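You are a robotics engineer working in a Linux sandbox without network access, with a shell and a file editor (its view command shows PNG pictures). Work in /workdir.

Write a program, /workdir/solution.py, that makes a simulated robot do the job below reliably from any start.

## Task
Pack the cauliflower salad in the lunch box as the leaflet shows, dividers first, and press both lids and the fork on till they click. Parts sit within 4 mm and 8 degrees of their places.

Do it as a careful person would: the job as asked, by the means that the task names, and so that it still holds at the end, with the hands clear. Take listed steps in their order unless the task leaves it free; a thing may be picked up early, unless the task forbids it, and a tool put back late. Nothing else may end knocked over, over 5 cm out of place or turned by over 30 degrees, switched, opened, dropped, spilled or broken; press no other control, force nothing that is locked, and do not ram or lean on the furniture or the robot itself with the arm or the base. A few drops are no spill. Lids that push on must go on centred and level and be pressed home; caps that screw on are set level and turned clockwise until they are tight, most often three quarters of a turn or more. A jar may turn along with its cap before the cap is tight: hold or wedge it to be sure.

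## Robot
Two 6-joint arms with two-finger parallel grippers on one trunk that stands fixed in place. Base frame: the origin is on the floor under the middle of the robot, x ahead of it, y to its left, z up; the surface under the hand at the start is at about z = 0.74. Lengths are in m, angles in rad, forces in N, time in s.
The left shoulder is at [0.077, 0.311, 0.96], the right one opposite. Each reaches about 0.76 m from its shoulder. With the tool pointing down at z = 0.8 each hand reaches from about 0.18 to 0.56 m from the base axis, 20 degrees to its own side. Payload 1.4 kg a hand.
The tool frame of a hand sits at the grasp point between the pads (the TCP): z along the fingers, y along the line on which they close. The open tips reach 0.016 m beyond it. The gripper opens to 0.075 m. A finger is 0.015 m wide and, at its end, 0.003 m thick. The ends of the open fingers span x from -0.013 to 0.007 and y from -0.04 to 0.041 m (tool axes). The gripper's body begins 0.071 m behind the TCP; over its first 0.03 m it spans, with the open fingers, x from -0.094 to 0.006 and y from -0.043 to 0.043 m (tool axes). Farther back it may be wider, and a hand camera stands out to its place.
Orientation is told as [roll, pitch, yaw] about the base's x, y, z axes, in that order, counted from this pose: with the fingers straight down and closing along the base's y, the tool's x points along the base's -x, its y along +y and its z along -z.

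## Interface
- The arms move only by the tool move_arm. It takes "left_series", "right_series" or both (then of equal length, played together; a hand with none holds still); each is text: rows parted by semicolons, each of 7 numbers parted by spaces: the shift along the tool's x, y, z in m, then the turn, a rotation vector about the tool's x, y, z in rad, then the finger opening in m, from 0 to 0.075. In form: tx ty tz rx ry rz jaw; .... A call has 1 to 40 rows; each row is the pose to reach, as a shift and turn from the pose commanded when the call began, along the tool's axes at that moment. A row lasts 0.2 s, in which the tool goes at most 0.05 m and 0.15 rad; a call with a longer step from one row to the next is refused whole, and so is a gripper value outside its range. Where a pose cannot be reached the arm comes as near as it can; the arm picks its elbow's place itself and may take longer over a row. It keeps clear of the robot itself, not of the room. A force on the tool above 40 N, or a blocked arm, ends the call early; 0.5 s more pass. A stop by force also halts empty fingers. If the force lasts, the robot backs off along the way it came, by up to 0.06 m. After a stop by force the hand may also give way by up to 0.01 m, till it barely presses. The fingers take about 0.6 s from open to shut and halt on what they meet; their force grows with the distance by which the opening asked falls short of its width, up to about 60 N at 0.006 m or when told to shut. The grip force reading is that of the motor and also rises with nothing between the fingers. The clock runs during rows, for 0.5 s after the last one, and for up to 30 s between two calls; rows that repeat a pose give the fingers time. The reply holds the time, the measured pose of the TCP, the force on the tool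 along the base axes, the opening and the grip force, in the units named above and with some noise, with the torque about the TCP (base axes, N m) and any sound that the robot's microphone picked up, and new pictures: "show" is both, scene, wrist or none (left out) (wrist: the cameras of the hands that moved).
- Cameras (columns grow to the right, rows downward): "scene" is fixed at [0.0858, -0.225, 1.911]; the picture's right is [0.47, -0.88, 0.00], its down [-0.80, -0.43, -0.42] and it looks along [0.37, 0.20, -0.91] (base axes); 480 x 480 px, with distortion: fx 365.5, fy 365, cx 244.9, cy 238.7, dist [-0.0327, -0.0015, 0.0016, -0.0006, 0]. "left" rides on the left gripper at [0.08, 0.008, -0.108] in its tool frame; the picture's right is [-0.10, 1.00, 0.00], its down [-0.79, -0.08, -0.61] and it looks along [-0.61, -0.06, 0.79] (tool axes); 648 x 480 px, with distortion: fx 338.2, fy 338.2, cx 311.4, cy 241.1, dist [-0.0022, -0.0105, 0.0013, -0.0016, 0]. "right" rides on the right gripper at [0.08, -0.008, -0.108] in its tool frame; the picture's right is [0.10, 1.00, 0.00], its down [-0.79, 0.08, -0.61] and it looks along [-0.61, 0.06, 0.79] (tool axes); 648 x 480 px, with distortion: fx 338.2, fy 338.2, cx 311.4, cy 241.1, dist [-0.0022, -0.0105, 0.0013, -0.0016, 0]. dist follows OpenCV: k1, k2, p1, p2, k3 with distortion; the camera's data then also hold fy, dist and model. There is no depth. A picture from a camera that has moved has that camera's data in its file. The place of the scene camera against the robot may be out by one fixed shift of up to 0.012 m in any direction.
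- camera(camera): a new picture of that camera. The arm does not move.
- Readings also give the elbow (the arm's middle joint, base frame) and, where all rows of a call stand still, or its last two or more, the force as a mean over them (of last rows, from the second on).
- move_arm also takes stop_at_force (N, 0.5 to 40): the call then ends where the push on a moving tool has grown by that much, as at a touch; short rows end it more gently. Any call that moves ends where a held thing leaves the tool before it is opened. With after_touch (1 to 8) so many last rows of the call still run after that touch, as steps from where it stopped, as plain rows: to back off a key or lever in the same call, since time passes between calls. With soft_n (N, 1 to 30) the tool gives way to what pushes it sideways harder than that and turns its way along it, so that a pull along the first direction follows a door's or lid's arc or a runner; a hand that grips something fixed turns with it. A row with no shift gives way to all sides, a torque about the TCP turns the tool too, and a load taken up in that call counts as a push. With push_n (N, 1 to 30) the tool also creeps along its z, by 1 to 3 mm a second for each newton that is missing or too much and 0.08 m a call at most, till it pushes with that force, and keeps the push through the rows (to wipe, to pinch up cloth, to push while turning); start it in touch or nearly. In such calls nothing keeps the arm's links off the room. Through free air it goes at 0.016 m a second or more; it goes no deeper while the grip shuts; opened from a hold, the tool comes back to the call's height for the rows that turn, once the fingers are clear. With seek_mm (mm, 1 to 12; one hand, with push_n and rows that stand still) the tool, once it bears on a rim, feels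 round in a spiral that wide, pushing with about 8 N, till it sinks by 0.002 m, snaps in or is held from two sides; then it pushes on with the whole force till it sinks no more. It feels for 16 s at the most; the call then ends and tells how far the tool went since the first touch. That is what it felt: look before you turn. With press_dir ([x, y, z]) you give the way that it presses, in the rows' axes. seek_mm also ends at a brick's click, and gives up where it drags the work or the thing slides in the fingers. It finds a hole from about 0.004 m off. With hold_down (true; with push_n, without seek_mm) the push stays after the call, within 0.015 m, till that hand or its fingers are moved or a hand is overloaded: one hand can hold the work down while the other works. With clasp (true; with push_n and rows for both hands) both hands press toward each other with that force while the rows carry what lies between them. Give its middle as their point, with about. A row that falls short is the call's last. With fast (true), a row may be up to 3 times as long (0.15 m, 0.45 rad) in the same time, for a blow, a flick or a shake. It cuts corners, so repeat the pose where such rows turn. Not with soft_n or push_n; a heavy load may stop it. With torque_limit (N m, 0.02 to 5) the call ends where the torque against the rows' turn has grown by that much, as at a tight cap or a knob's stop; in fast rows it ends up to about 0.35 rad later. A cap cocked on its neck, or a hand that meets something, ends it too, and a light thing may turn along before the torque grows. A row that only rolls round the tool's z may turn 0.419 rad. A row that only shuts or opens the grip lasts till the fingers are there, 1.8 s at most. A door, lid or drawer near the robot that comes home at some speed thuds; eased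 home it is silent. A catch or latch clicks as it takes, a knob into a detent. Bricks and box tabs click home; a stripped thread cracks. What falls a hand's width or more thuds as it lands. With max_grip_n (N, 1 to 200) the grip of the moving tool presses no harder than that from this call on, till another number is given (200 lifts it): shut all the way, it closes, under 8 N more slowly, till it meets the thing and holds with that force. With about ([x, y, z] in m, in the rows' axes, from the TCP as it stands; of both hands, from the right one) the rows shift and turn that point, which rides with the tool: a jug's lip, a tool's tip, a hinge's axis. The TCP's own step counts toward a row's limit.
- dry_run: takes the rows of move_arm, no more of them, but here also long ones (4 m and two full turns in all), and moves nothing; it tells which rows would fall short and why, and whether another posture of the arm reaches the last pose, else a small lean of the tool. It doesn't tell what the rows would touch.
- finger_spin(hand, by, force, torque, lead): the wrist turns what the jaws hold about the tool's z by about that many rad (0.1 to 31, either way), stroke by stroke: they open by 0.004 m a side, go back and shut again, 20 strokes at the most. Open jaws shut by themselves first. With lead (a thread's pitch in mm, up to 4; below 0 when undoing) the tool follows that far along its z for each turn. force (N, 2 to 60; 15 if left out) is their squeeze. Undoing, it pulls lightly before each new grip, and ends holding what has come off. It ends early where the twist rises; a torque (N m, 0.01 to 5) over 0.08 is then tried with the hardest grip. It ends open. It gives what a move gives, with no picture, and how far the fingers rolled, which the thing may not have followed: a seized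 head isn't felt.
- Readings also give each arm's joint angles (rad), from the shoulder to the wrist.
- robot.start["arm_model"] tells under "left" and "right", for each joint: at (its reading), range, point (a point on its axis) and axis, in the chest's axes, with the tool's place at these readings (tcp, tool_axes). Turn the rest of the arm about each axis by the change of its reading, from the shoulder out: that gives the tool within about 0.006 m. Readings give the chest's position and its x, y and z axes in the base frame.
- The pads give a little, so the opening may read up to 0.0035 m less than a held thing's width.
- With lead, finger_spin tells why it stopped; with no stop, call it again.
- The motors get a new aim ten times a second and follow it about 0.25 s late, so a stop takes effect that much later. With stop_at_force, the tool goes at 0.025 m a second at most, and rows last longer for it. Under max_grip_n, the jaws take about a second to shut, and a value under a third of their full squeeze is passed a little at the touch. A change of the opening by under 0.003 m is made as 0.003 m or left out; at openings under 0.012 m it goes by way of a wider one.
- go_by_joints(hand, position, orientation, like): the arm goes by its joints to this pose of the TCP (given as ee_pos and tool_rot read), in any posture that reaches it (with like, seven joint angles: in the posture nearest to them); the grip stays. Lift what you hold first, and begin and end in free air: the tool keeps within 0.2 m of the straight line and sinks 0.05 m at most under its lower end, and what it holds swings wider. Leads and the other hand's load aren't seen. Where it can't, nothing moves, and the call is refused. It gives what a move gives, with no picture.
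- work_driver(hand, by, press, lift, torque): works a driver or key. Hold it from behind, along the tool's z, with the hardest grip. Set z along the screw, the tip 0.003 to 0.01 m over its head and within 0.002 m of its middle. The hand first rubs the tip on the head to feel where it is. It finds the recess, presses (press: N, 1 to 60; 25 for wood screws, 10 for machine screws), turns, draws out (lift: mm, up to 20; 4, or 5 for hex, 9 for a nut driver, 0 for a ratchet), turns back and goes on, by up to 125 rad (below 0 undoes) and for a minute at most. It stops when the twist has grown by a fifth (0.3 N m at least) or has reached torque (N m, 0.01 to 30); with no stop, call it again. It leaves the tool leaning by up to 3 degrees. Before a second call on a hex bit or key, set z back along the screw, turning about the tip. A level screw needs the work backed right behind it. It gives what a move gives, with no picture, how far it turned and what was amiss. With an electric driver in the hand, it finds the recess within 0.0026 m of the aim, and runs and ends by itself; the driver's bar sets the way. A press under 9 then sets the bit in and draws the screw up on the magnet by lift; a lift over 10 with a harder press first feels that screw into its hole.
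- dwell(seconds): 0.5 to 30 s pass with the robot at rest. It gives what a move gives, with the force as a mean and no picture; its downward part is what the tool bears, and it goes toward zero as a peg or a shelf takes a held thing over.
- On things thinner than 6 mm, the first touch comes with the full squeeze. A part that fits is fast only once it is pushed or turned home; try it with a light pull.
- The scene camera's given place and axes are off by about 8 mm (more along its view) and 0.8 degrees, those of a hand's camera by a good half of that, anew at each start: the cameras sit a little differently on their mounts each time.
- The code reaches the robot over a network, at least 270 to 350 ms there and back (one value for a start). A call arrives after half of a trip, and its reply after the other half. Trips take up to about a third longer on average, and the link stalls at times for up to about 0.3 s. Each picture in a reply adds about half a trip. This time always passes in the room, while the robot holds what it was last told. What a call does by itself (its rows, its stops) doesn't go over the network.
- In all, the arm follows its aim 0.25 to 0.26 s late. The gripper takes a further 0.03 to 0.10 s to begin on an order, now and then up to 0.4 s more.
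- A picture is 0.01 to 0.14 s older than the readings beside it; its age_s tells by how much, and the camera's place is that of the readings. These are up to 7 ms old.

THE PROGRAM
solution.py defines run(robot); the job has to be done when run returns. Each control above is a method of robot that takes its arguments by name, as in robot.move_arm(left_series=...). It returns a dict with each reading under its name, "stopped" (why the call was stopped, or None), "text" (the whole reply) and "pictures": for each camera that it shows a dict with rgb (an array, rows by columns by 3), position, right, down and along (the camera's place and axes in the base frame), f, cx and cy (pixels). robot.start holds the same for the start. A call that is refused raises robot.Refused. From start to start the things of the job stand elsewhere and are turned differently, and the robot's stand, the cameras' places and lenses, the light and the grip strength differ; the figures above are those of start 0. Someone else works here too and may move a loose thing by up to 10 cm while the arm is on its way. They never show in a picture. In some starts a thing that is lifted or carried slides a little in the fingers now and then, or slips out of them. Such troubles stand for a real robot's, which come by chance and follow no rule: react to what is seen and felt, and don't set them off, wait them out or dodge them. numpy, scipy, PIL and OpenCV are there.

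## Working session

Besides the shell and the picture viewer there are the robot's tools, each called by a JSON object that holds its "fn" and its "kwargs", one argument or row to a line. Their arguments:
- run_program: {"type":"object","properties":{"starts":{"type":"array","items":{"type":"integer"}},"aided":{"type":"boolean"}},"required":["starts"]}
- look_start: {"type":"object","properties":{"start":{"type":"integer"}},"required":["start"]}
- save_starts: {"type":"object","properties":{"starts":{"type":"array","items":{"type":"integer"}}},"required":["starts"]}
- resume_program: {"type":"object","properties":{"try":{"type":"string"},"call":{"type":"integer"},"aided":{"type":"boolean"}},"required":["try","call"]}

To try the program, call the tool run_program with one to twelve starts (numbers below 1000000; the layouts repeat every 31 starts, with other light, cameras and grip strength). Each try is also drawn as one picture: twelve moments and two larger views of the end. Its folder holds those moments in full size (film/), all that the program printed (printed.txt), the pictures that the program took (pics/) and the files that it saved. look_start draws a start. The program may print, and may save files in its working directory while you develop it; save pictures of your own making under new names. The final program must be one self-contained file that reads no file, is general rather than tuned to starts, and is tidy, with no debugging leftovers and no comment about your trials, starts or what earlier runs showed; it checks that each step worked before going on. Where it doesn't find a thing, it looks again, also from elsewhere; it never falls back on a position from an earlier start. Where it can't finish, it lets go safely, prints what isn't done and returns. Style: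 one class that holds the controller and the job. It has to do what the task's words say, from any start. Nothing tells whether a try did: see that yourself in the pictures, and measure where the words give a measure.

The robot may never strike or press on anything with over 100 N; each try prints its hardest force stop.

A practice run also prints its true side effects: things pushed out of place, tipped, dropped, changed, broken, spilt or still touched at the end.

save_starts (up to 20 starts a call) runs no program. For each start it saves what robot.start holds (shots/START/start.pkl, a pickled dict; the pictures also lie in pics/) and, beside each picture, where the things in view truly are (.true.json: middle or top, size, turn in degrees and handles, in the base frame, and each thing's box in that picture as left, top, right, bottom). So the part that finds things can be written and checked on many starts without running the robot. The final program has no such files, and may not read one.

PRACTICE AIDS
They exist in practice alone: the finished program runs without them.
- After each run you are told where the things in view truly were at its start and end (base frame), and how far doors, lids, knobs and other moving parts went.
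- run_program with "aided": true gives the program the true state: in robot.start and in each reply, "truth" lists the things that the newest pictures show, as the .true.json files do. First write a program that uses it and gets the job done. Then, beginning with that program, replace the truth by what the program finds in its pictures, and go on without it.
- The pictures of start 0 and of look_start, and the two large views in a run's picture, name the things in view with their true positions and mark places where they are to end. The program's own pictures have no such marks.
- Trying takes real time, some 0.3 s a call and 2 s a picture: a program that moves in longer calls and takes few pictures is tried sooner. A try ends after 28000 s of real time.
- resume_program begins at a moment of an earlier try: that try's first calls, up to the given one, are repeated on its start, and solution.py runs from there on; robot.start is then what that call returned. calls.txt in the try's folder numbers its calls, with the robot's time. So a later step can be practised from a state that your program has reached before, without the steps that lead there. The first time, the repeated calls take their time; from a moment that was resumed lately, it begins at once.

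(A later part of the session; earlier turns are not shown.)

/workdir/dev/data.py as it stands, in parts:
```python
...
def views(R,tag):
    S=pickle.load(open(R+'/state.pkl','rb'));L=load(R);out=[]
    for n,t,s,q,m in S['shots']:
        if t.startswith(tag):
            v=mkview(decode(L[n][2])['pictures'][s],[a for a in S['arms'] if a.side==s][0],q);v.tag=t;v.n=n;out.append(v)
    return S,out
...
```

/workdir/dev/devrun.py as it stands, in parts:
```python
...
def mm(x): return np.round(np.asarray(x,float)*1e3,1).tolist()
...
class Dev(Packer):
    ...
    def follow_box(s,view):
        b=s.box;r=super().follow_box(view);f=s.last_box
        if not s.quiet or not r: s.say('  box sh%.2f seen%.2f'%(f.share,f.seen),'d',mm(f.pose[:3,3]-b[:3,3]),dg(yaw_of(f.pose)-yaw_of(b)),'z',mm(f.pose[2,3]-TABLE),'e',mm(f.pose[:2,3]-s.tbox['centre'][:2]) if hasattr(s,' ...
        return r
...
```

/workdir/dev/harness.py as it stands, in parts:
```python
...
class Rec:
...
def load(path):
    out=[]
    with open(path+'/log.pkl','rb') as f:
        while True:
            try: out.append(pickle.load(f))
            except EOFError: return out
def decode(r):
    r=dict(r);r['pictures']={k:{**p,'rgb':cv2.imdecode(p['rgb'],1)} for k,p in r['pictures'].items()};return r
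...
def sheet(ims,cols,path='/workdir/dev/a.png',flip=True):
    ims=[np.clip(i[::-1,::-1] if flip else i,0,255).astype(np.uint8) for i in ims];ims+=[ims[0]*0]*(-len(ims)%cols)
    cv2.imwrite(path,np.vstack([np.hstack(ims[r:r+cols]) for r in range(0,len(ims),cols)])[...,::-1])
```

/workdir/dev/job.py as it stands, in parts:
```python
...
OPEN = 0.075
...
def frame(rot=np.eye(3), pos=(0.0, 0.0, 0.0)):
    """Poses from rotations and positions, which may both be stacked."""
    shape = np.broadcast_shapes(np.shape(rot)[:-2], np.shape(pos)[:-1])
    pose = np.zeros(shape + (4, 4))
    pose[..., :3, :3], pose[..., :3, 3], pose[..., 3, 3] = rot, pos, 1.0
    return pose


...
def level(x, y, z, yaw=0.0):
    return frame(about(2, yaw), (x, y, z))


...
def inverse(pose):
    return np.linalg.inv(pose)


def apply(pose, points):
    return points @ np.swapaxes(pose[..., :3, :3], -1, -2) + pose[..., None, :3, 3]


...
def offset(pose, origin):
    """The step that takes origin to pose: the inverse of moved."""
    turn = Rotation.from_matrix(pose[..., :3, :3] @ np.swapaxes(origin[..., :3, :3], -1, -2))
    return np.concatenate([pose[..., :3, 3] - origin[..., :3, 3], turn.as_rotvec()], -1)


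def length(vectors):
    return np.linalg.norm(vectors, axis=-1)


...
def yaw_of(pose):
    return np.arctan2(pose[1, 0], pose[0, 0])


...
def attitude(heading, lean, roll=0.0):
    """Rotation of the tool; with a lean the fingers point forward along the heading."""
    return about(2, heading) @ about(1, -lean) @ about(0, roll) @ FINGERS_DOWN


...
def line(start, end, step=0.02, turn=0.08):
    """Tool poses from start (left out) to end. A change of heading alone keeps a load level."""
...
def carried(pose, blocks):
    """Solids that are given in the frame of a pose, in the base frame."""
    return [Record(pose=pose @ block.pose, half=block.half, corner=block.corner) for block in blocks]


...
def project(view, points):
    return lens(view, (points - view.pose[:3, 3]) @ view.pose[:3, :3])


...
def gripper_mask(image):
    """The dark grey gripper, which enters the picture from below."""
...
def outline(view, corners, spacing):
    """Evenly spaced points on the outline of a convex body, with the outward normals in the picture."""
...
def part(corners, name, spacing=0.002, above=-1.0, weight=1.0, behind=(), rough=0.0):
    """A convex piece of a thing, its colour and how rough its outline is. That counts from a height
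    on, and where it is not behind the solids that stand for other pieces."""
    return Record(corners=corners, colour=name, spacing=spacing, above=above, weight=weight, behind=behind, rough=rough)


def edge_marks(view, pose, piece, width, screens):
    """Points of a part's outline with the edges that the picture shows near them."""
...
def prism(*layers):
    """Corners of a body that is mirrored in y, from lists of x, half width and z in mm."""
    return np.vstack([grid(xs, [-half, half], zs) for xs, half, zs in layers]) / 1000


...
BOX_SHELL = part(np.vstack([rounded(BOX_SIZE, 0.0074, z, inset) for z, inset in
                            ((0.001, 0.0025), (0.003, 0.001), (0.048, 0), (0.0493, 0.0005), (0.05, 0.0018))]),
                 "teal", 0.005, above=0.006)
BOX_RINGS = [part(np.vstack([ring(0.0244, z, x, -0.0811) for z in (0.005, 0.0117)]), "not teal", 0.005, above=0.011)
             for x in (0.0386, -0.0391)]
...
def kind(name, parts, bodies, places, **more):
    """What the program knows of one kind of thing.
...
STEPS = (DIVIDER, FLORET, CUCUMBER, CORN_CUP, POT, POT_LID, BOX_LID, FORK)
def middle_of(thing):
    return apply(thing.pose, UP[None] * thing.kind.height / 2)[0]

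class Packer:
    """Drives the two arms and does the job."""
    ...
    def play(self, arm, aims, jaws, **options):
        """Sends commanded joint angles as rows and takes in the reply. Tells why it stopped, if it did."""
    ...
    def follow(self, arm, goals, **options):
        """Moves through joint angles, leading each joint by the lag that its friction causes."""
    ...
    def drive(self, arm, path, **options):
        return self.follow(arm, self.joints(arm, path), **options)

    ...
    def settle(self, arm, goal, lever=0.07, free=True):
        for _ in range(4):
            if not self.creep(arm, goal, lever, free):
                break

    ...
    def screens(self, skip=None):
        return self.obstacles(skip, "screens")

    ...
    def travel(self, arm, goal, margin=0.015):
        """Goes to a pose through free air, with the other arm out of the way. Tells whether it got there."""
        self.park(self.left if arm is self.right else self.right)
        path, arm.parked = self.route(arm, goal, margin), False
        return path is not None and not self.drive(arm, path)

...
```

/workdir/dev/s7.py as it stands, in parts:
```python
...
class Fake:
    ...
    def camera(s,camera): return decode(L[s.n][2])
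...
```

```bash
cd /workdir; ls runs | tail -3; cut -c1-160 runs/017_start40/printed.txt | head -90
```

```text
015_start40
016_start39
017_start40
407 STUDY cucumber chunk [0.492 0.097]
413   studied [0.9] e[0.1, -0.6, -0.7] t0/0
413 PICK cucumber chunk [0.491 0.096] left cost1.4 direct
415   confirm cucumber 1 sc0.94 seen1.00 d [-0.1, 1.4, 1.0] e[-0.1, 0.7, 0.3] t0/0
424   down [0.2, -0.0, -0.2] [-0.2, -1.0, -0.2] att [-60.0, 22.0, -0.0] F [1.0, -1.0, 2.0]
428   grip sc0.73 seen0.71 w 39.6 d [0.2, -0.2, 0.6] [0.0, 0.2, -0.0] e[-0.0, -1.1, 0.2] t10/10
428   box sh0.80 seen0.27 d [-1.3, -3.6, -0.7] 0.0 z 0.6 e [-1.6, -2.8]
432   down [-1.1, 0.6, -1.7] [-0.8, 0.6, -0.2] att [-97.0, 23.0, 12.0] F [-0.0, 1.0, 2.0]
436   let go est[-2.3, -1.2, 4.7] t10 F [7.0, -6.0, -1.0]
439   box sh0.88 seen0.50 d [1.7, 1.8, 0.3] 0.0 z 0.9 e [0.1, -1.0]
439   confirm cucumber 1 sc0.00 seen0.73 d [-2.8, -3.1, 0.8] est[0.0, 0.0, -0.0] t0 TRUE[-3.0, -3.7, -0.0] t0
439 INSPECT 1
442   box sh0.86 seen0.54 d [0.3, 0.8, -1.2] 0.0 z -0.3 e [0.3, -0.1]
444   box sh0.87 seen0.48 d [-1.3, -0.9, 0.2] -0.3 z -0.1 e [-1.0, -1.0]
446   box sh0.96 seen0.57 d [1.3, -1.0, -0.8] 0.1 z -0.8 e [0.3, -2.0]
446   confirm cucumber 3 sc0.87 seen0.87 d [-2.8, -3.5, 0.3] est[-2.7, -3.6, 0.3] t0 TRUE[-3.0, -3.5, -0.0] t0
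446 PICK cucumber chunk [ 0.492 -0.1  ] right cost6.0 direct
448   box sh0.81 seen0.40 d [-1.6, 0.1, 0.7] 0.1 z -0.2 e [-1.3, -1.9]
448   confirm cucumber 1 sc0.00 seen0.59 d [0.5, 0.5, -0.1] est[-2.7, -3.6, 0.3] t0 TRUE[-3.0, -3.6, -0.0] t0
448   PICK FAILED w 27.4
448 STUDY cucumber chunk [ 0.49 -0.1 ]
450   box sh0.95 seen0.50 d [0.8, 2.6, 0.1] 0.1 z -0.1 e [-0.5, 0.7]
452   box sh0.90 seen0.46 d [0.9, -3.7, 0.1] -0.5 z -0.0 e [0.4, -3.1]
454   box sh0.99 seen0.61 d [-0.9, 1.6, -0.1] 0.5 z -0.1 e [-0.5, -1.5]
454   studied [0.57, 0.12, 0.02, 0.26, 0.3, 0.11, 0.0, 0.27, 0.35] e[-0.1, -1.3, -0.1] t0/0
454 PICK cucumber chunk [ 0.491 -0.099] right cost5.9 [0.3  0.04]
456   box sh0.93 seen0.39 d [0.3, 0.6, -0.5] 0.0 z -0.6 e [-0.2, -0.9]
456   confirm cucumber 1 sc0.49 seen1.00 d [0.2, -0.1, 0.2] est[-2.5, -3.6, 0.3] t0 TRUE[-3.0, -3.7, -0.0] t0
464   down [2.7, 0.0, 27.9] [-1.3, -2.3, 0.0] att [117.0, -15.0, -0.0] F [-7.0, -3.0, 8.0]
467   grip sc0.00 seen0.83 w 46.2 d [0.0, 0.0, 0.0] [0.0, -0.0, -0.0] e[-199.8, 137.9, 55.3] t1/0
474   down [0.4, -0.1, -2.1] [-0.2, 0.1, -0.1] att [135.0, -17.0, 0.0] F [-1.0, -2.0, 2.0]
477   confirm cucumber 1 sc0.00 seen1.00 d [0.0, 0.0, 0.0] e[-192.2, 138.0, -4.0] t0/0
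477 PICK cucumber chunk [0.539 0.18 ] left cost2.0 direct
481   confirm cucumber 1 sc0.77 seen0.97 d [-1.4, -0.7, 0.0] e[-1.1, 0.2, 0.1] t0/0
487   down [-0.8, 0.2, 0.4] [-0.0, 1.2, -0.2] att [-45.0, 30.0, 0.0] F [-1.0, 0.0, 3.0]
491   grip sc0.64 seen0.61 w 40.0 d [0.3, 0.0, 0.6] [-0.0, 0.1, 0.0] e[-0.2, -0.9, 0.2] t10/12
491   box sh0.86 seen0.34 d [-0.3, 0.2, 1.3] 0.1 z 0.6 e [-0.6, -0.7]
498   down [2.0, -3.6, 13.8] [-0.8, -1.0, -0.3] att [-83.0, 29.0, 12.0] F [-1.0, 1.0, 9.0]
501   grip sc0.32 seen0.68 w 41.1 d [-1.4, -0.2, -1.3] [0.0, 0.3, -0.0] e[1.3, -1.7, -0.9] t10/5
501   box sh0.95 seen0.33 d [0.3, 0.5, -0.2] 0.1 z 0.5 e [-0.2, -0.2]
508   down [3.1, -3.3, 13.7] [-0.8, -1.4, 0.3] att [-83.0, 29.0, 12.0] F [-1.0, 0.0, 9.0]
511   grip sc0.27 seen0.80 w 41.8 d [-0.3, -0.2, -0.2] [0.0, -0.2, -0.0] e[1.7, -2.4, -0.9] t10/2
511   box sh0.80 seen0.38 d [4.1, -3.5, 0.9] -0.2 z 1.3 e [0.9, -0.7]
518   down [1.5, -0.9, 6.6] [0.0, 0.3, 0.4] att [-84.0, 29.0, 12.0] F [-5.0, 5.0, 3.0]
521   grip sc0.21 seen0.71 w 40.7 d [-1.4, 0.1, -0.3] [0.0, 0.2, -0.0] e[1.6, -2.7, -5.4] t9/11
521   box sh0.78 seen0.25 d [-1.1, -0.5, -0.8] 0.2 z 0.6 e [-0.1, -1.2]
526   down [2.2, -2.1, 6.2] [-0.3, -0.0, 0.2] att [-83.0, 29.0, 12.0] F [-7.0, 7.0, 3.0]
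527   PUT FAILED
529   grip sc0.41 seen0.90 w 40.7 d [-2.5, 0.0, -0.6] [0.0, -0.1, -0.0] e[-5.3, -2.7, -5.1] t0/6
536   down [-1.2, 1.6, -3.2] [-0.2, -0.7, 0.3] att [-150.0, 29.0, 0.0] F [2.0, -2.0, 1.0]
538 PICK cucumber chunk [0.609 0.178] left cost6.2 [0.3  0.14]
540   confirm cucumber 1 sc0.82 seen0.81 d [-0.9, 0.1, 0.6] e[0.9, 1.4, 0.1] t0/0
549   down [0.8, 0.1, -0.4] [-0.1, -0.1, -0.1] att [-45.0, 52.0, 0.0] F [-1.0, -0.0, 3.0]
553   grip sc0.87 seen0.51 w 39.2 d [1.0, -0.0, 0.3] [0.0, 0.2, -0.0] e[-0.7, -1.7, 1.2] t12/12
559   down [2.0, -0.4, 1.2] [-0.2, -0.3, -0.3] att [-105.0, 41.0, 0.0] F [1.0, -0.0, 3.0]
562   confirm cucumber 1 sc0.98 seen0.87 d [1.0, -1.5, 1.0] e[-0.2, -0.5, 1.0] t0/0
562 PICK cucumber chunk [0.3   0.139] right cost1.2 direct
565   confirm cucumber 1 sc0.97 seen1.00 d [-2.0, -0.5, 0.3] e[-2.2, -1.0, 1.3] t0/0
574   down [0.1, 1.1, 2.4] [-0.3, -1.9, -0.5] att [60.0, 19.0, 0.0] F [-0.0, -1.0, 3.0]
578   grip sc0.64 seen0.71 w 40.3 d [0.7, 0.0, 0.9] [-0.0, 0.1, 0.0] e[1.0, -0.5, -0.3] t10/9
578   box sh1.00 seen0.39 d [1.4, 0.1, -0.4] -0.1 z 0.1 e [1.3, -1.0]
585   down [4.0, 1.2, 13.3] [1.4, -0.7, 0.1] att [91.0, 19.0, -12.0] F [-6.0, -2.0, 12.0]
588   grip sc0.35 seen0.81 w 41.1 d [-0.9, 0.1, -0.4] [-0.0, 0.1, 0.0] e[2.5, 0.9, -2.1] t10/3
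588   box sh0.95 seen0.50 d [0.4, 0.5, 0.4] 0.1 z 0.5 e [0.7, -0.5]
595   down [-0.1, 0.9, 13.2] [1.1, 0.6, -0.0] att [92.0, 20.0, -12.0] F [-4.0, -1.0, 12.0]
598   grip sc0.28 seen0.81 w 41.1 d [-0.7, 0.1, -0.8] [-0.0, 0.1, 0.0] e[2.1, 2.2, -1.6] t9/2
598   box sh0.93 seen0.50 d [1.1, 0.3, 0.2] -0.0 z 0.7 e [0.7, -0.2]
605   down [1.5, 0.9, 12.5] [0.5, 0.3, 0.4] att [92.0, 20.0, -12.0] F [-6.0, -2.0, 11.0]
608   grip sc0.25 seen0.69 w 41.8 d [-1.1, 0.1, -0.5] [-0.0, 0.2, 0.0] e[1.3, 2.5, -2.3] t10/1
608   box sh0.94 seen0.39 d [0.5, -0.1, -0.2] 0.1 z 0.5 e [1.2, -0.3]
615   down [0.9, 1.0, 13.0] [0.7, 0.2, 0.1] att [92.0, 20.0, -12.0] F [-6.0, -2.0, 11.0]
616   PUT FAILED
618   grip sc0.45 seen0.85 w 41.8 d [0.1, 0.2, -0.9] [-0.0, -0.1, 0.0] e[-0.9, 0.8, -1.4] t1/10
625   down [-0.3, -1.3, -0.0] [-0.2, -0.7, 0.7] att [60.0, 20.0, -0.0] F [-0.0, 2.0, 4.0]
627 STUDY cucumber chunk [ 0.299 -0.12 ]
633   studied [0.98] e[0.5, -1.1, 0.8] t0/0
633 PICK cucumber chunk [ 0.303 -0.116] right cost1.2 direct
636   confirm cucumber 1 sc0.99 seen1.00 d [-0.5, -0.1, -0.0] e[-0.0, -1.2, 0.8] t0/0
645   down [-0.5, 0.5, -1.2] [-1.2, 0.0, -0.3] att [-60.0, 19.0, 0.0] F [0.0, -0.0, 3.0]
650   grip sc0.67 seen0.55 w 39.6 d [0.2, 0.1, 0.3] [0.0, -0.0, -0.0] e[1.3, -0.6, -0.0] t11/11
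650   box sh0.99 seen0.39 d [0.8, -0.3, 0.2] 0.1 z 0.6 e [1.0, -0.6]
657   down [2.8, 2.3, 13.0] [1.5, -0.9, 0.6] att [92.0, 19.0, -12.0] F [-6.0, -2.0, 12.0]
660   grip sc0.24 seen0.60 w 41.4 d [-1.4, 0.1, -1.0] [-0.0, 0.3, 0.0] e[1.5, 1.0, -3.2] t10/2
660   box sh0.96 seen0.44 d [0.0, 0.8, 0.1] 0.1 z 0.7 e [1.0, 0.2]
667   down [0.6, 0.5, 2.9] [0.9, 0.5, 0.5] att [92.0, 19.0, -12.0] F [-3.0, -1.0, 8.0]
671   let go est[-1.7, 1.0, 7.3] t10 F [-1.0, 1.0, 8.0]
674   box sh0.95 seen0.47 d [4.1, -1.3, -0.4] 0.4 z 0.3 e [1.2, -1.1]
674   confirm cucumber 1 sc0.13 seen0.70 d [0.1, 0.0, -0.0] est[0.0, 0.0, 0.0] t0 TRUE[5.6, -1.1, -0.0] t0
674 INSPECT 1
676   box sh0.85 seen0.44 d [-1.2, 2.0, -0.1] -0.1 z 0.2 e [-0.0, 0.9]
```

```bash
cd /workdir && cat > dev/vw.py <<'E'
"""Views of a dev run, rebuilt from its log."""
from devrun import *
def views_of(run):
    L=load('/workdir/runs/'+run);out=[];f=open('/workdir/runs/%s/views.pkl'%run,'rb')
    recs=[]
    while True:
        try: recs.append(pickle.load(f))
        except EOFError: break
    cams=[i for i,(a,b,r) in enumerate(L) if a=='camera' and b['camera']!='scene']
    base=recs[0][0]-cams[0]
    for n,side,pose,tool,box,things,grip,greys,width in recs:
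        out.append(Record(n=n,side=side,pose=pose,tool=tool,box=box,things=things,grip=grip,greys=greys,width=width,reply=L[n-base][2]))
    return out
def build(v):
    pic=decode(v.reply)['pictures'][v.side];image=pic['rgb'].astype(np.float32);gain=45/np.mean(v.greys,0)
    return Record(pose=v.pose,gripper=gripper_mask(image),image=np.minimum(image*gain,255*gain.min()),colours={},focal=np.array([pic['f'],pic.get('fy',pic['f'])]),centre=np.array([pic['cx'],pic['cy']]),dist=np.array(pic['dist']))
KIND={k.name:k for k in STEPS}
def dots(im,view,pts,col,s=1):
    for u in project(view,pts)*s+(s-1)/2: cv2.circle(im,tuple(np.rint(u*16).astype(int)),12,col,-1,cv2.LINE_AA,4)
E
cat > dev/s45.py <<'E'
from vw import *
V={v.n:v for v in views_of('017_start40')};ims=[]
for n in (428,439,448,578):
    v=V[n];view=build(v);im=np.clip(view.image*1.2,0,255).astype(np.uint8).copy()
    p=Packer.__new__(Packer);p.box=v.box;p.room=[];p.arms=[];p.things=[Record(kind=KIND[k],pose=P,place=pl,fast=False) for k,P,pl,h in v.things]
    p.follow_box(view);f=p.last_box
    for piece in [BOX_SHELL]+BOX_RINGS:
        m=edge_marks(view,f.pose,piece,3,p.screens())
        for u in m.edges: cv2.circle(im,tuple(np.rint(u).astype(int)),1,(255,0,0),-1)
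    print(n,mm(np.sqrt(np.diag(np.linalg.inv(f.information)))))
    ims.append(im)
sheet(ims,2)
E
OMP_NUM_THREADS=1 python dev/s45.py
```

```text
428 [0.2, 0.4, 0.2, 1.8, 1.9, 2.4]
439 [0.1, 0.2, 0.1, 1.5, 1.5, 1.1]
448 [0.1, 0.4, 0.1, 1.8, 1.5, 2.1]
578 [0.1, 0.1, 0.1, 1.2, 1.7, 0.9]
```

View /workdir/dev/a.png

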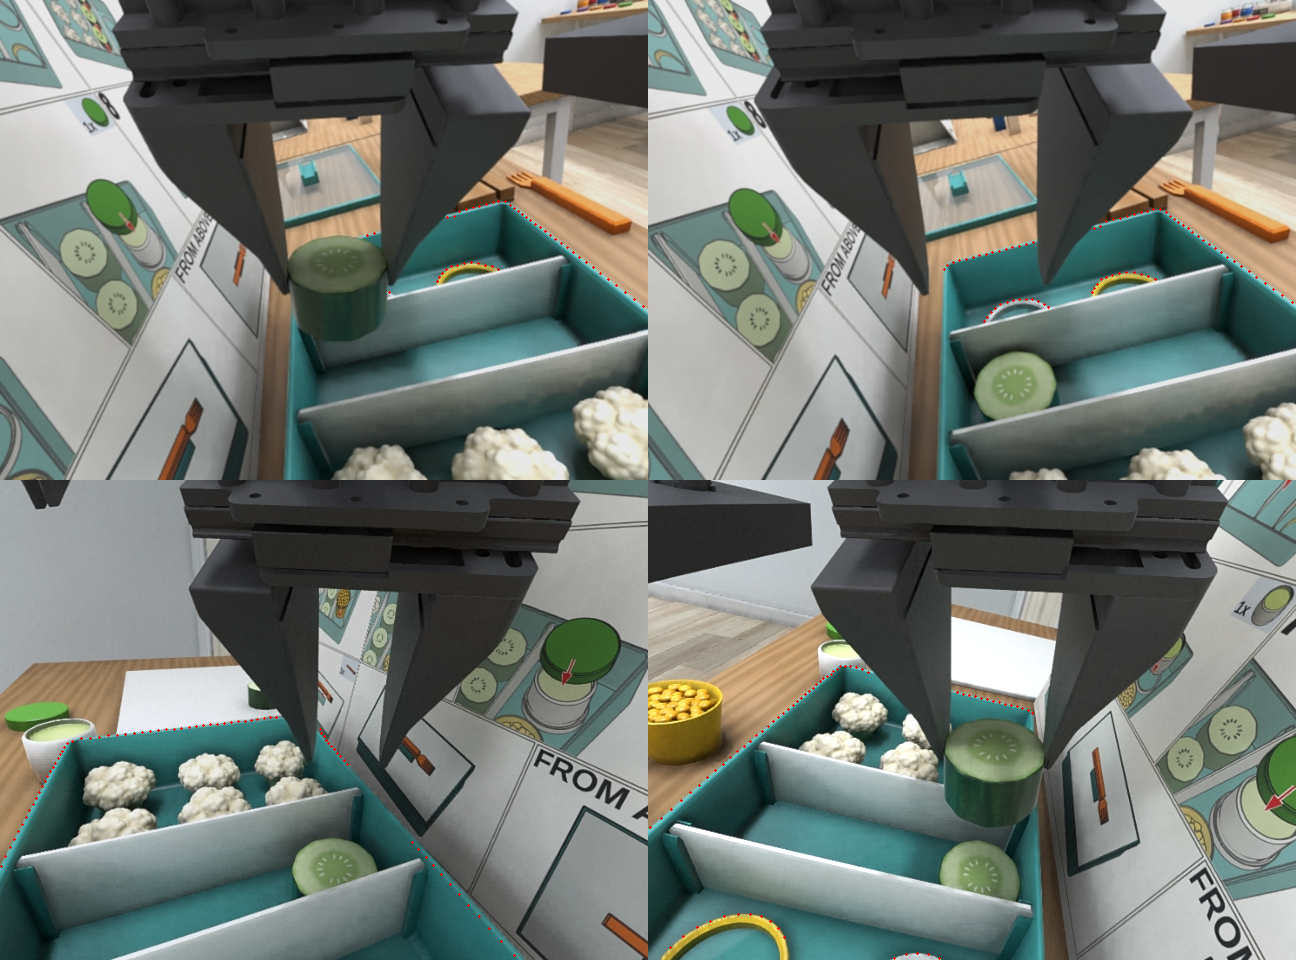

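```bash
cd /workdir && cat > dev/s46.py <<'E'
from vw import *
V={v.n:v for v in views_of('017_start40')}
def parts_for(ys):
    P=[]
    for y in ys:
        P.append(part(prism(([-76,76],1.5,[4.3,47.8]))+(0,y,0),"white",0.005))
        for s in (1,-1):
            for t in (1,-1):
                P.append(part(prism(([72*s,78*s],1.4,[4,44]))+(0,y+t*.0031,0),"teal",0.004))
    return P
ims=[]
for n in (439,448,578,444):
    v=V[n];view=build(v);S=3
    im=cv2.resize(np.clip(view.image*1.3,0,255).astype(np.uint8),None,fx=S,fy=S,interpolation=cv2.INTER_CUBIC)
    f=fit([view],v.box,[BOX_SHELL]+BOX_RINGS+parts_for((.0115,-.046))[::5],[.003,.003,.002,.006,.006,.01],(14,8,4,3),carried(v.box,BOX_WALLS))
    print(n,mm(offset(f.pose,v.box)),f.share)
    for piece in parts_for((.0115,-.046)):
        pts,_=outline(view,apply(f.pose,piece.corners),.002);dots(im,view,pts,(255,0,0) if piece.colour=='white' else (255,255,0),S)
    for s in (1,-1):
        for x,z in ((.078,.05),(.081,.05)):
            dots(im,view,apply(f.pose,np.c_[np.full(60,s*x),np.linspace(-.11,.11,60),np.full(60,z)]),(255,0,255),S)
    for pt in ((.072,.0115,.035),(-.072,-.046,.035)):
        u=np.clip(project(view,apply(f.pose,np.array([pt])))[0]*S,(200,200),(648*S-200,480*S-200)).astype(int)
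        ims.append(im[u[1]-200:u[1]+200,u[0]-200:u[0]+200])
sheet(ims,4)
E
OMP_NUM_THREADS=1 python dev/s46.py
```

```text
439 [1.6, 1.5, 0.4, 3.7, 6.0, -1.2] 0.6305718869579081
448 [-2.1, 1.2, -0.2, 8.0, -11.5, -1.7] 0.5853147753779753
578 [0.8, 1.9, -2.1, 15.6, -2.3, -2.1] 0.6767692180595013
444 [-1.1, -1.2, -0.0, 5.0, 2.1, 0.5] 0.7621604164878091
```

View /workdir/dev/a.png

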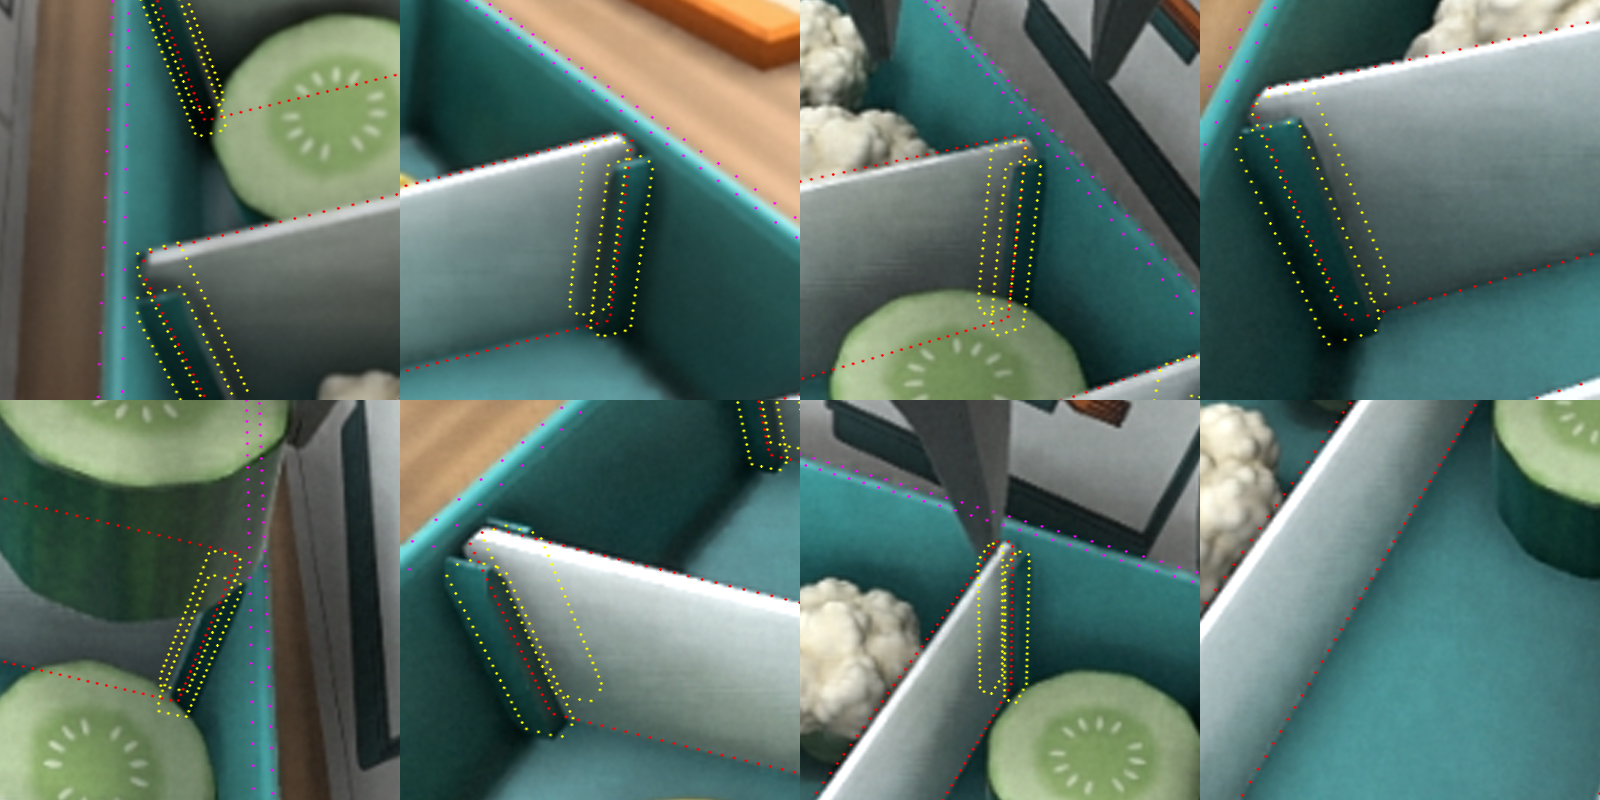

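```bash
cd /workdir && cat > dev/s47.py <<'E'
from vw import *
def fittings(y,wd=1,wr=1):
    P=[part(prism(([-76,76],1.5,[4.3,47.8]))+(0,y,0),"white",0.005,weight=wd)]
    if wr: P+=[part(prism(([72.3*s,78*s],1.4,[4,44]))+(0,y+t*.0031,0),"teal",0.004,weight=wr) for s in (1,-1) for t in (1,-1)]
    return P
BASE=[BOX_SHELL]+BOX_RINGS
FOOT=part(BOX_SHELL.corners,'teal',.005)
M={'old':(BASE,.001,.002),'old.006':(BASE,.0015,.006),'div':(BASE+fittings(.0115,1,0)+fittings(-.046,1,0),.0015,.006),
   'div+rib':(BASE+fittings(.0115)+fittings(-.046),.0015,.006),'div+rib.003':(BASE+fittings(.0115)+fittings(-.046),.001,.003),
   'foot':([FOOT]+BOX_RINGS+fittings(.0115)+fittings(-.046),.0015,.006)}
R={k:[] for k in M}
for run,lo,hi in (('013_start40',160,500),('017_start40',400,492)):
  for v in views_of(run):
    tr=v.reply.get('truth') or [];tb=[t for t in tr if t['name']=='lunch box']
    tcp=apply(inverse(v.box),v.tool[None,:3,3])[0]
    if not lo<v.n<hi or not tb or (np.abs(tcp[:2])>(.12,.16)).any(): continue
    view=build(v);TB=level(*tb[0]['centre'][:2],TABLE,yaw_of(v.box))
    things=[Record(kind=KIND[k],pose=v.box@DIVIDER.places[pl] if k=='divider' else P,held=h) for k,P,pl,h in v.things]
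    scr=lambda skip=None:carried(v.box,BOX_WALLS+BOX_RIBS)+[b for t in things if t is not skip for b in carried(t.pose,t.kind.screens)]
    ref=np.array([[*np.clip(tcp[:2],(-.051,-.09),(.051,.09)),.02]])
    near=min([t for t in things if t.kind in (FLORET,CUCUMBER) and not t.held],key=lambda t:length(t.pose[:3,3]-apply(v.box,ref)[0]))
    tt=min([t for t in tr if t['name'] in('raw floret','cucumber chunk')],key=lambda t:length(t['centre']-middle_of(near)))
    ok=length(near.pose[:3,3]-apply(v.box,ref)[0])<.06 and length(tt['centre']-middle_of(near))<.008
    o='%d %s '%(v.n,v.side[0])
    for k,(parts,sz,st) in M.items():
        f=fit([view],level(*v.box[:2,3],TABLE,yaw_of(v.box)),parts,[.003,.003,sz,st,st,.01],(14,8,4,3),scr())
        e=apply(f.pose,ref)[0]-apply(TB,ref)[0];d=np.full(2,np.nan)
        if ok:
            g=fit([view],f.pose@inverse(v.box)@near.pose,near.kind.parts,[.006,.006,.0005,.003,.003,.001],(20,12,6,4),scr(near))
            if g.share>.4: d=apply(inverse(f.pose)@g.pose,UP[None]*near.kind.height/2)[0,:2]-apply(inverse(TB),np.array([tt['centre']]))[0,:2]
        R[k].append(np.r_[e,d,offset(f.pose,TB)[3:5],f.share/1e3,f.seen/1e3])
        if k in('old','div+rib'): o+='| %s %s sh%.2f se%.2f'%(mm(e),mm(d),f.share,f.seen)
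    print(o)
for k,r in R.items(): print('%-12s'%k,'mean',mm(np.nanmean(r,0)),'sd',mm(np.nanstd(r,0)))
E
OMP_NUM_THREADS=1 python dev/s47.py | tail -42
```

```text
Traceback (most recent call last):
ValueError: not enough values to unpack (expected 2, got 0)

During handling of the above exception, another exception occurred:

Traceback (most recent call last):
  File "/workdir/dev/s47.py", line 15, in <module>
    tcp=apply(inverse(v.box),v.tool[None,:3,3])[0]
              ~~~~~~~^^^^^^^
  File "/workdir/dev/job.py", line 57, in inverse
    return np.linalg.inv(pose)
           ~~~~~~~~~~~~~^^^^^^
numpy.linalg.LinAlgError: 0-dimensional array given. Array must be at least two-dimensional
```

```bash
cd /workdir && sed -i 's/^    tr=v.reply.get/    if not lo<v.n<hi: continue\n    tr=v.reply.get/' dev/s47.py && OMP_NUM_THREADS=1 python dev/s47.py | tail -46
```

```text
224 l | [-2.6, 0.8, -0.2] [nan, nan] sh0.87 se0.63| [-2.5, 0.9, 0.5] [nan, nan] sh0.68 se0.44
233 l | [-1.4, 1.7, 1.1] [-0.1, -1.5] sh0.96 se0.53| [-1.3, 1.7, 1.6] [-0.1, -1.2] sh0.69 se0.50
246 l | [-0.9, 0.5, -0.6] [0.2, -0.8] sh0.96 se0.31| [-0.6, 0.0, -0.2] [-0.1, -0.7] sh0.81 se0.30
254 l | [-0.8, 1.0, 0.8] [1.2, -1.3] sh0.92 se0.43| [-0.7, 0.5, 1.3] [0.9, -0.9] sh0.62 se0.45
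257 r | [-1.4, 2.2, -0.1] [1.7, -2.0] sh0.92 se0.51| [-0.3, 0.9, -0.5] [0.9, -0.9] sh0.63 se0.17
259 r | [-1.7, 1.0, -0.3] [0.8, -1.1] sh0.94 se0.49| [-1.5, 0.6, -0.4] [0.7, -0.7] sh0.84 se0.41
261 r | [-1.3, 0.7, -0.1] [0.7, -0.7] sh0.85 se0.28| [-0.9, -0.0, -0.2] [0.3, -0.1] sh0.72 se0.40
264 l | [-2.8, -0.1, -0.2] [1.7, -1.6] sh0.84 se0.48| [-2.0, -0.0, 0.6] [0.8, -1.5] sh0.78 se0.29
277 l | [-2.0, -0.4, 0.3] [0.7, -1.3] sh0.90 se0.59| [-1.9, -0.4, 0.7] [0.7, -1.3] sh0.72 se0.37
287 l | [-1.3, 0.0, 0.9] [1.3, -1.1] sh0.91 se0.54| [-0.9, -0.2, 0.7] [0.9, -1.0] sh0.66 se0.39
290 r | [-1.0, 1.6, -0.0] [1.3, -1.7] sh0.97 se0.65| [-0.3, 0.5, -0.1] [0.6, -0.7] sh0.73 se0.19
292 r | [-1.4, 0.0, -0.2] [0.5, -0.8] sh0.96 se0.48| [-1.1, -0.4, -0.4] [0.3, -0.4] sh0.84 se0.41
294 r | [-1.3, 0.2, -0.0] [0.5, -0.4] sh0.91 se0.28| [-0.8, -0.5, -0.3] [0.1, 0.3] sh0.70 se0.38
297 l | [-2.1, -1.1, 0.0] [1.4, -1.4] sh0.90 se0.52| [-1.5, -0.7, 0.7] [0.7, -1.7] sh0.88 se0.27
310 l | [-0.9, -1.3, 0.3] [0.6, -0.5] sh0.98 se0.45| [0.0, -1.4, 0.3] [-0.4, -0.4] sh0.69 se0.33
317 l | [0.5, -0.9, 1.1] [0.3, -0.4] sh0.94 se0.66| [0.7, -1.2, 1.7] [-0.1, -0.1] sh0.71 se0.45
342 l | [0.1, -0.4, -0.1] [-1.3, -1.1] sh0.83 se0.10| [-0.0, -1.5, 1.1] [-0.7, 0.2] sh0.65 se0.19
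350 l | [0.4, -0.1, 1.4] [-0.1, -0.7] sh0.97 se0.42| [0.3, -1.0, 1.7] [-0.2, 0.2] sh0.68 se0.31
362 l | [-0.2, 0.3, 0.3] [-0.2, -2.5] sh0.44 se0.16| [-0.6, -2.6, 0.3] [-0.9, -1.3] sh0.67 se0.34
364 l | [-0.5, -1.9, -0.7] [0.1, -0.5] sh0.82 se0.46| [-0.8, -2.5, -0.0] [0.3, 0.1] sh0.74 se0.27
366 l | [-0.4, -0.4, -0.0] [0.2, -2.0] sh0.90 se0.52| [-0.4, -1.7, 0.0] [-0.2, -1.2] sh0.75 se0.39
374 l | [0.2, -3.5, 1.1] [0.3, -0.7] sh0.85 se0.63| [0.3, -2.0, 1.2] [0.4, -1.6] sh0.75 se0.43
377 r | [-0.6, 1.2, -0.5] [0.9, -0.9] sh0.92 se0.66| [-0.6, 0.7, 0.4] [0.4, -0.3] sh0.64 se0.51
379 r | [-1.0, -0.1, -0.3] [0.8, -0.3] sh0.92 se0.43| [-0.9, -1.2, 0.4] [0.4, 0.6] sh0.73 se0.33
381 r | [-1.0, -0.1, 0.0] [1.5, 0.4] sh0.00 se0.00| [-0.1, -0.2, -1.0] [0.7, 1.0] sh0.71 se0.25
384 l | [-0.2, -0.7, 0.0] [0.6, -1.9] sh0.92 se0.53| [-0.2, -2.3, 0.0] [0.5, -0.4] sh0.88 se0.28
397 l | [-1.0, 0.5, 0.0] [0.7, -1.8] sh0.94 se0.50| [-1.1, -1.7, 0.0] [0.4, 0.0] sh0.65 se0.44
407 l | [-0.4, 0.9, 1.3] [1.0, -1.9] sh0.93 se0.51| [-0.4, -0.9, 1.2] [0.9, -0.2] sh0.79 se0.31
413 l | [-1.9, -0.4, -0.4] [1.9, 0.1] sh0.70 se0.11| [-1.3, -0.4, -0.7] [1.7, 0.1] sh0.76 se0.03
428 l | [-1.6, -2.7, 0.6] [0.9, 1.6] sh0.80 se0.27| [-1.8, -3.0, -0.1] [1.1, 1.5] sh0.69 se0.16
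439 l | [0.2, -0.9, 0.7] [0.4, -0.1] sh0.88 se0.50| [0.3, -1.7, 0.3] [0.3, 0.3] sh0.71 se0.40
442 r | [0.4, -0.1, -0.3] [0.4, -0.0] sh0.86 se0.54| [1.1, -1.3, -2.3] [1.0, 0.8] sh0.65 se0.21
444 r | [-1.1, -1.1, -0.0] [0.6, 0.2] sh0.87 se0.48| [-0.6, -1.4, -0.7] [0.5, 0.6] sh0.70 se0.37
446 r | [0.4, -1.9, -0.8] [0.4, 0.1] sh0.96 se0.57| [0.7, -1.1, -1.8] [0.6, 0.0] sh0.78 se0.27
448 r | [-1.3, -1.8, -0.0] [0.7, 0.3] sh0.81 se0.40| [-1.6, -1.5, -0.2] [1.1, 0.1] sh0.63 se0.39
450 r | [-0.4, 0.7, -0.2] [0.2, 0.2] sh0.95 se0.50| [-0.4, 0.2, -0.4] [0.4, 0.5] sh0.62 se0.36
452 r | [0.1, -3.3, -0.0] [0.4, 0.1] sh0.90 se0.46| [0.7, -3.5, -0.5] [0.1, 0.4] sh0.73 se0.41
454 r | [-0.0, -1.2, -0.2] [0.2, -0.4] sh0.99 se0.61| [-0.0, -1.5, -0.3] [0.2, -0.2] sh0.79 se0.42
456 r | [-0.2, -0.9, -0.6] [0.5, 0.2] sh0.93 se0.39| [-0.4, -1.2, -1.4] [0.6, 0.6] sh0.85 se0.34
491 l | [-0.5, -0.7, 0.5] [-0.8, 0.3] sh0.86 se0.34| [-0.4, -1.9, -0.0] [-0.9, 1.2] sh0.60 se0.35
old          mean [-0.6, -0.3, 0.1, 0.5, -0.7, 0.3, 0.8, 0.9, 0.4] sd [1.0, 1.2, 0.6, 0.8, 0.9, 1.4, 1.1, 0.2, 0.2]
old.006      mean [-0.6, -0.3, 0.1, 0.4, -0.7, 0.7, 3.1, 0.9, 0.4] sd [1.0, 1.3, 0.6, 0.8, 0.8, 3.1, 4.5, 0.2, 0.2]
div          mean [-0.5, -0.7, 0.1, 0.3, -0.2, 4.4, 3.2, 0.8, 0.4] sd [1.0, 1.2, 0.9, 0.8, 0.8, 4.7, 4.0, 0.1, 0.1]
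div+rib      mean [-0.4, -0.8, 0.0, 0.3, -0.2, 4.6, 3.6, 0.7, 0.3] sd [0.9, 1.1, 0.9, 0.8, 0.8, 5.0, 3.5, 0.1, 0.1]
div+rib.003  mean [-0.5, -0.8, -0.0, 0.4, -0.2, 3.4, 2.3, 0.7, 0.3] sd [1.0, 1.1, 0.8, 0.8, 0.8, 3.5, 2.4, 0.1, 0.1]
foot         mean [-0.3, -0.8, -0.0, 0.3, -0.2, 4.4, 3.7, 0.7, 0.3] sd [1.0, 1.1, 0.9, 0.8, 0.8, 5.0, 3.5, 0.1, 0.1]
```

```bash
cd /workdir && cat > solution.py <<'E'
import sys; sys.path.insert(0,'/workdir/dev')
from devrun import *
def run(robot):
    p=Dev(Rec(robot));a=p.left;out=[]
    T=frame(attitude(-.9,.1),(.43,.04,.87))
    p.travel(a,T);p.settle(a,T);base=a.motor.copy()
    def snap(tag):
        pic=p.robot.camera(camera='left')['pictures']['left'];out.append((tag,a.aim.copy(),a.motor.copy(),a.q.copy(),p.robot.n))
    for j,amp,st in((0,.018,.003),(4,.03,.005),(1,.045,.0075),(3,.036,.006)):
        aim=base+np.clip(a.aim-a.motor,-.002,.002)*0;aim=a.motor.copy();mid=aim[j]
        seq=[6,3,0,-1,-2,-3,-4,-5,-6,-3,0,1,2,3,4,5,6,0]
        for k in seq:
            aim=aim.copy();aim[j]=mid+k*st;p.play(a,[aim]*3,OPEN);snap(('j',j,k))
    for sgn,fast in((1,1),(-1,1),(1,0),(-1,0)):
        q0=base.copy();q0[0]+=sgn*.25;p.follow(a,np.linspace(a.q,q0,6)[1:])
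        if fast: p.drive(a,line(p.tool(a),T))
        else: p.follow(a,np.linspace(a.q,base,22)[1:])
        snap(('t',sgn,fast))
    pickle.dump((out,a.mount),open('play.pkl','wb'))
E
```

```text
(no output)
```

{"fn": "run_program", "kwargs": {
  "starts": [40],
  "aided": true
}}

```text
start 40: the program ran to its end; ended at 184 s after 159 calls; force stops 0; side effects: none; picture: runs/018_start40/film.png
truly, at the start (base frame, m): lunch box middle [0.444, -0.075, 0.765], turned -92.0 degrees; divider middle [0.322, -0.309, 0.767], turned -87.0 degrees; divider middle [0.366, -0.307, 0.767], turned -87.0 degrees; raw floret middle [0.282, 0.125, 0.757], turned 12.0 degrees; raw floret middle [0.495, 0.426, 0.757], turned -126.0 degrees; raw floret middle [0.601, 0.427, 0.757], turned 18.0 degrees; raw floret middle [0.453, 0.175, 0.765], turned 165.0 degrees; raw floret middle [0.3, 0.354, 0.757], turned 115.0 degrees; raw floret middle [0.573, 0.268, 0.765], turned -30.0 degrees; cucumber chunk middle [0.539, 0.179, 0.76], turned -47.0 degrees; cucumber chunk middle [0.607, 0.177, 0.76], turned -102.0 degrees; cucumber chunk middle [0.491, 0.097, 0.752], turned 21.0 degrees; sweet corn cup middle [0.294, -0.032, 0.759], turned -121.0 degrees; dressing pot middle [0.353, 0.096, 0.758], turned -63.0 degrees; dressing pot lid middle [0.31, 0.217, 0.746], turned 87.0 degrees; lunch box lid middle [0.498, -0.461, 0.754], turned -89.0 degrees
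truly, at the end (base frame, m): lunch box middle [0.444, -0.075, 0.765], turned -92.0 degrees; divider middle [0.322, -0.309, 0.767], turned -87.0 degrees; divider middle [0.366, -0.307, 0.767], turned -87.0 degrees; raw floret middle [0.282, 0.125, 0.757], turned 12.0 degrees; raw floret middle [0.495, 0.426, 0.757], turned -126.0 degrees; raw floret middle [0.601, 0.427, 0.757], turned 18.0 degrees; raw floret middle [0.3, 0.354, 0.757], turned 115.0 degrees; raw floret middle [0.573, 0.268, 0.765], turned -30.0 degrees; cucumber chunk middle [0.539, 0.179, 0.76], turned -47.0 degrees; cucumber chunk middle [0.607, 0.177, 0.76], turned -102.0 degrees; cucumber chunk middle [0.491, 0.097, 0.752], turned 21.0 degrees; sweet corn cup middle [0.294, -0.032, 0.759], turned -121.0 degrees; dressing pot middle [0.353, 0.096, 0.758], turned -63.0 degrees; dressing pot lid middle [0.31, 0.217, 0.746], turned 87.0 degrees; lunch box lid middle [0.498, -0.461, 0.754], turned -89.0 degrees; picnic fork middle [0.27, -0.246, 0.746], turned -90.0 degrees
```

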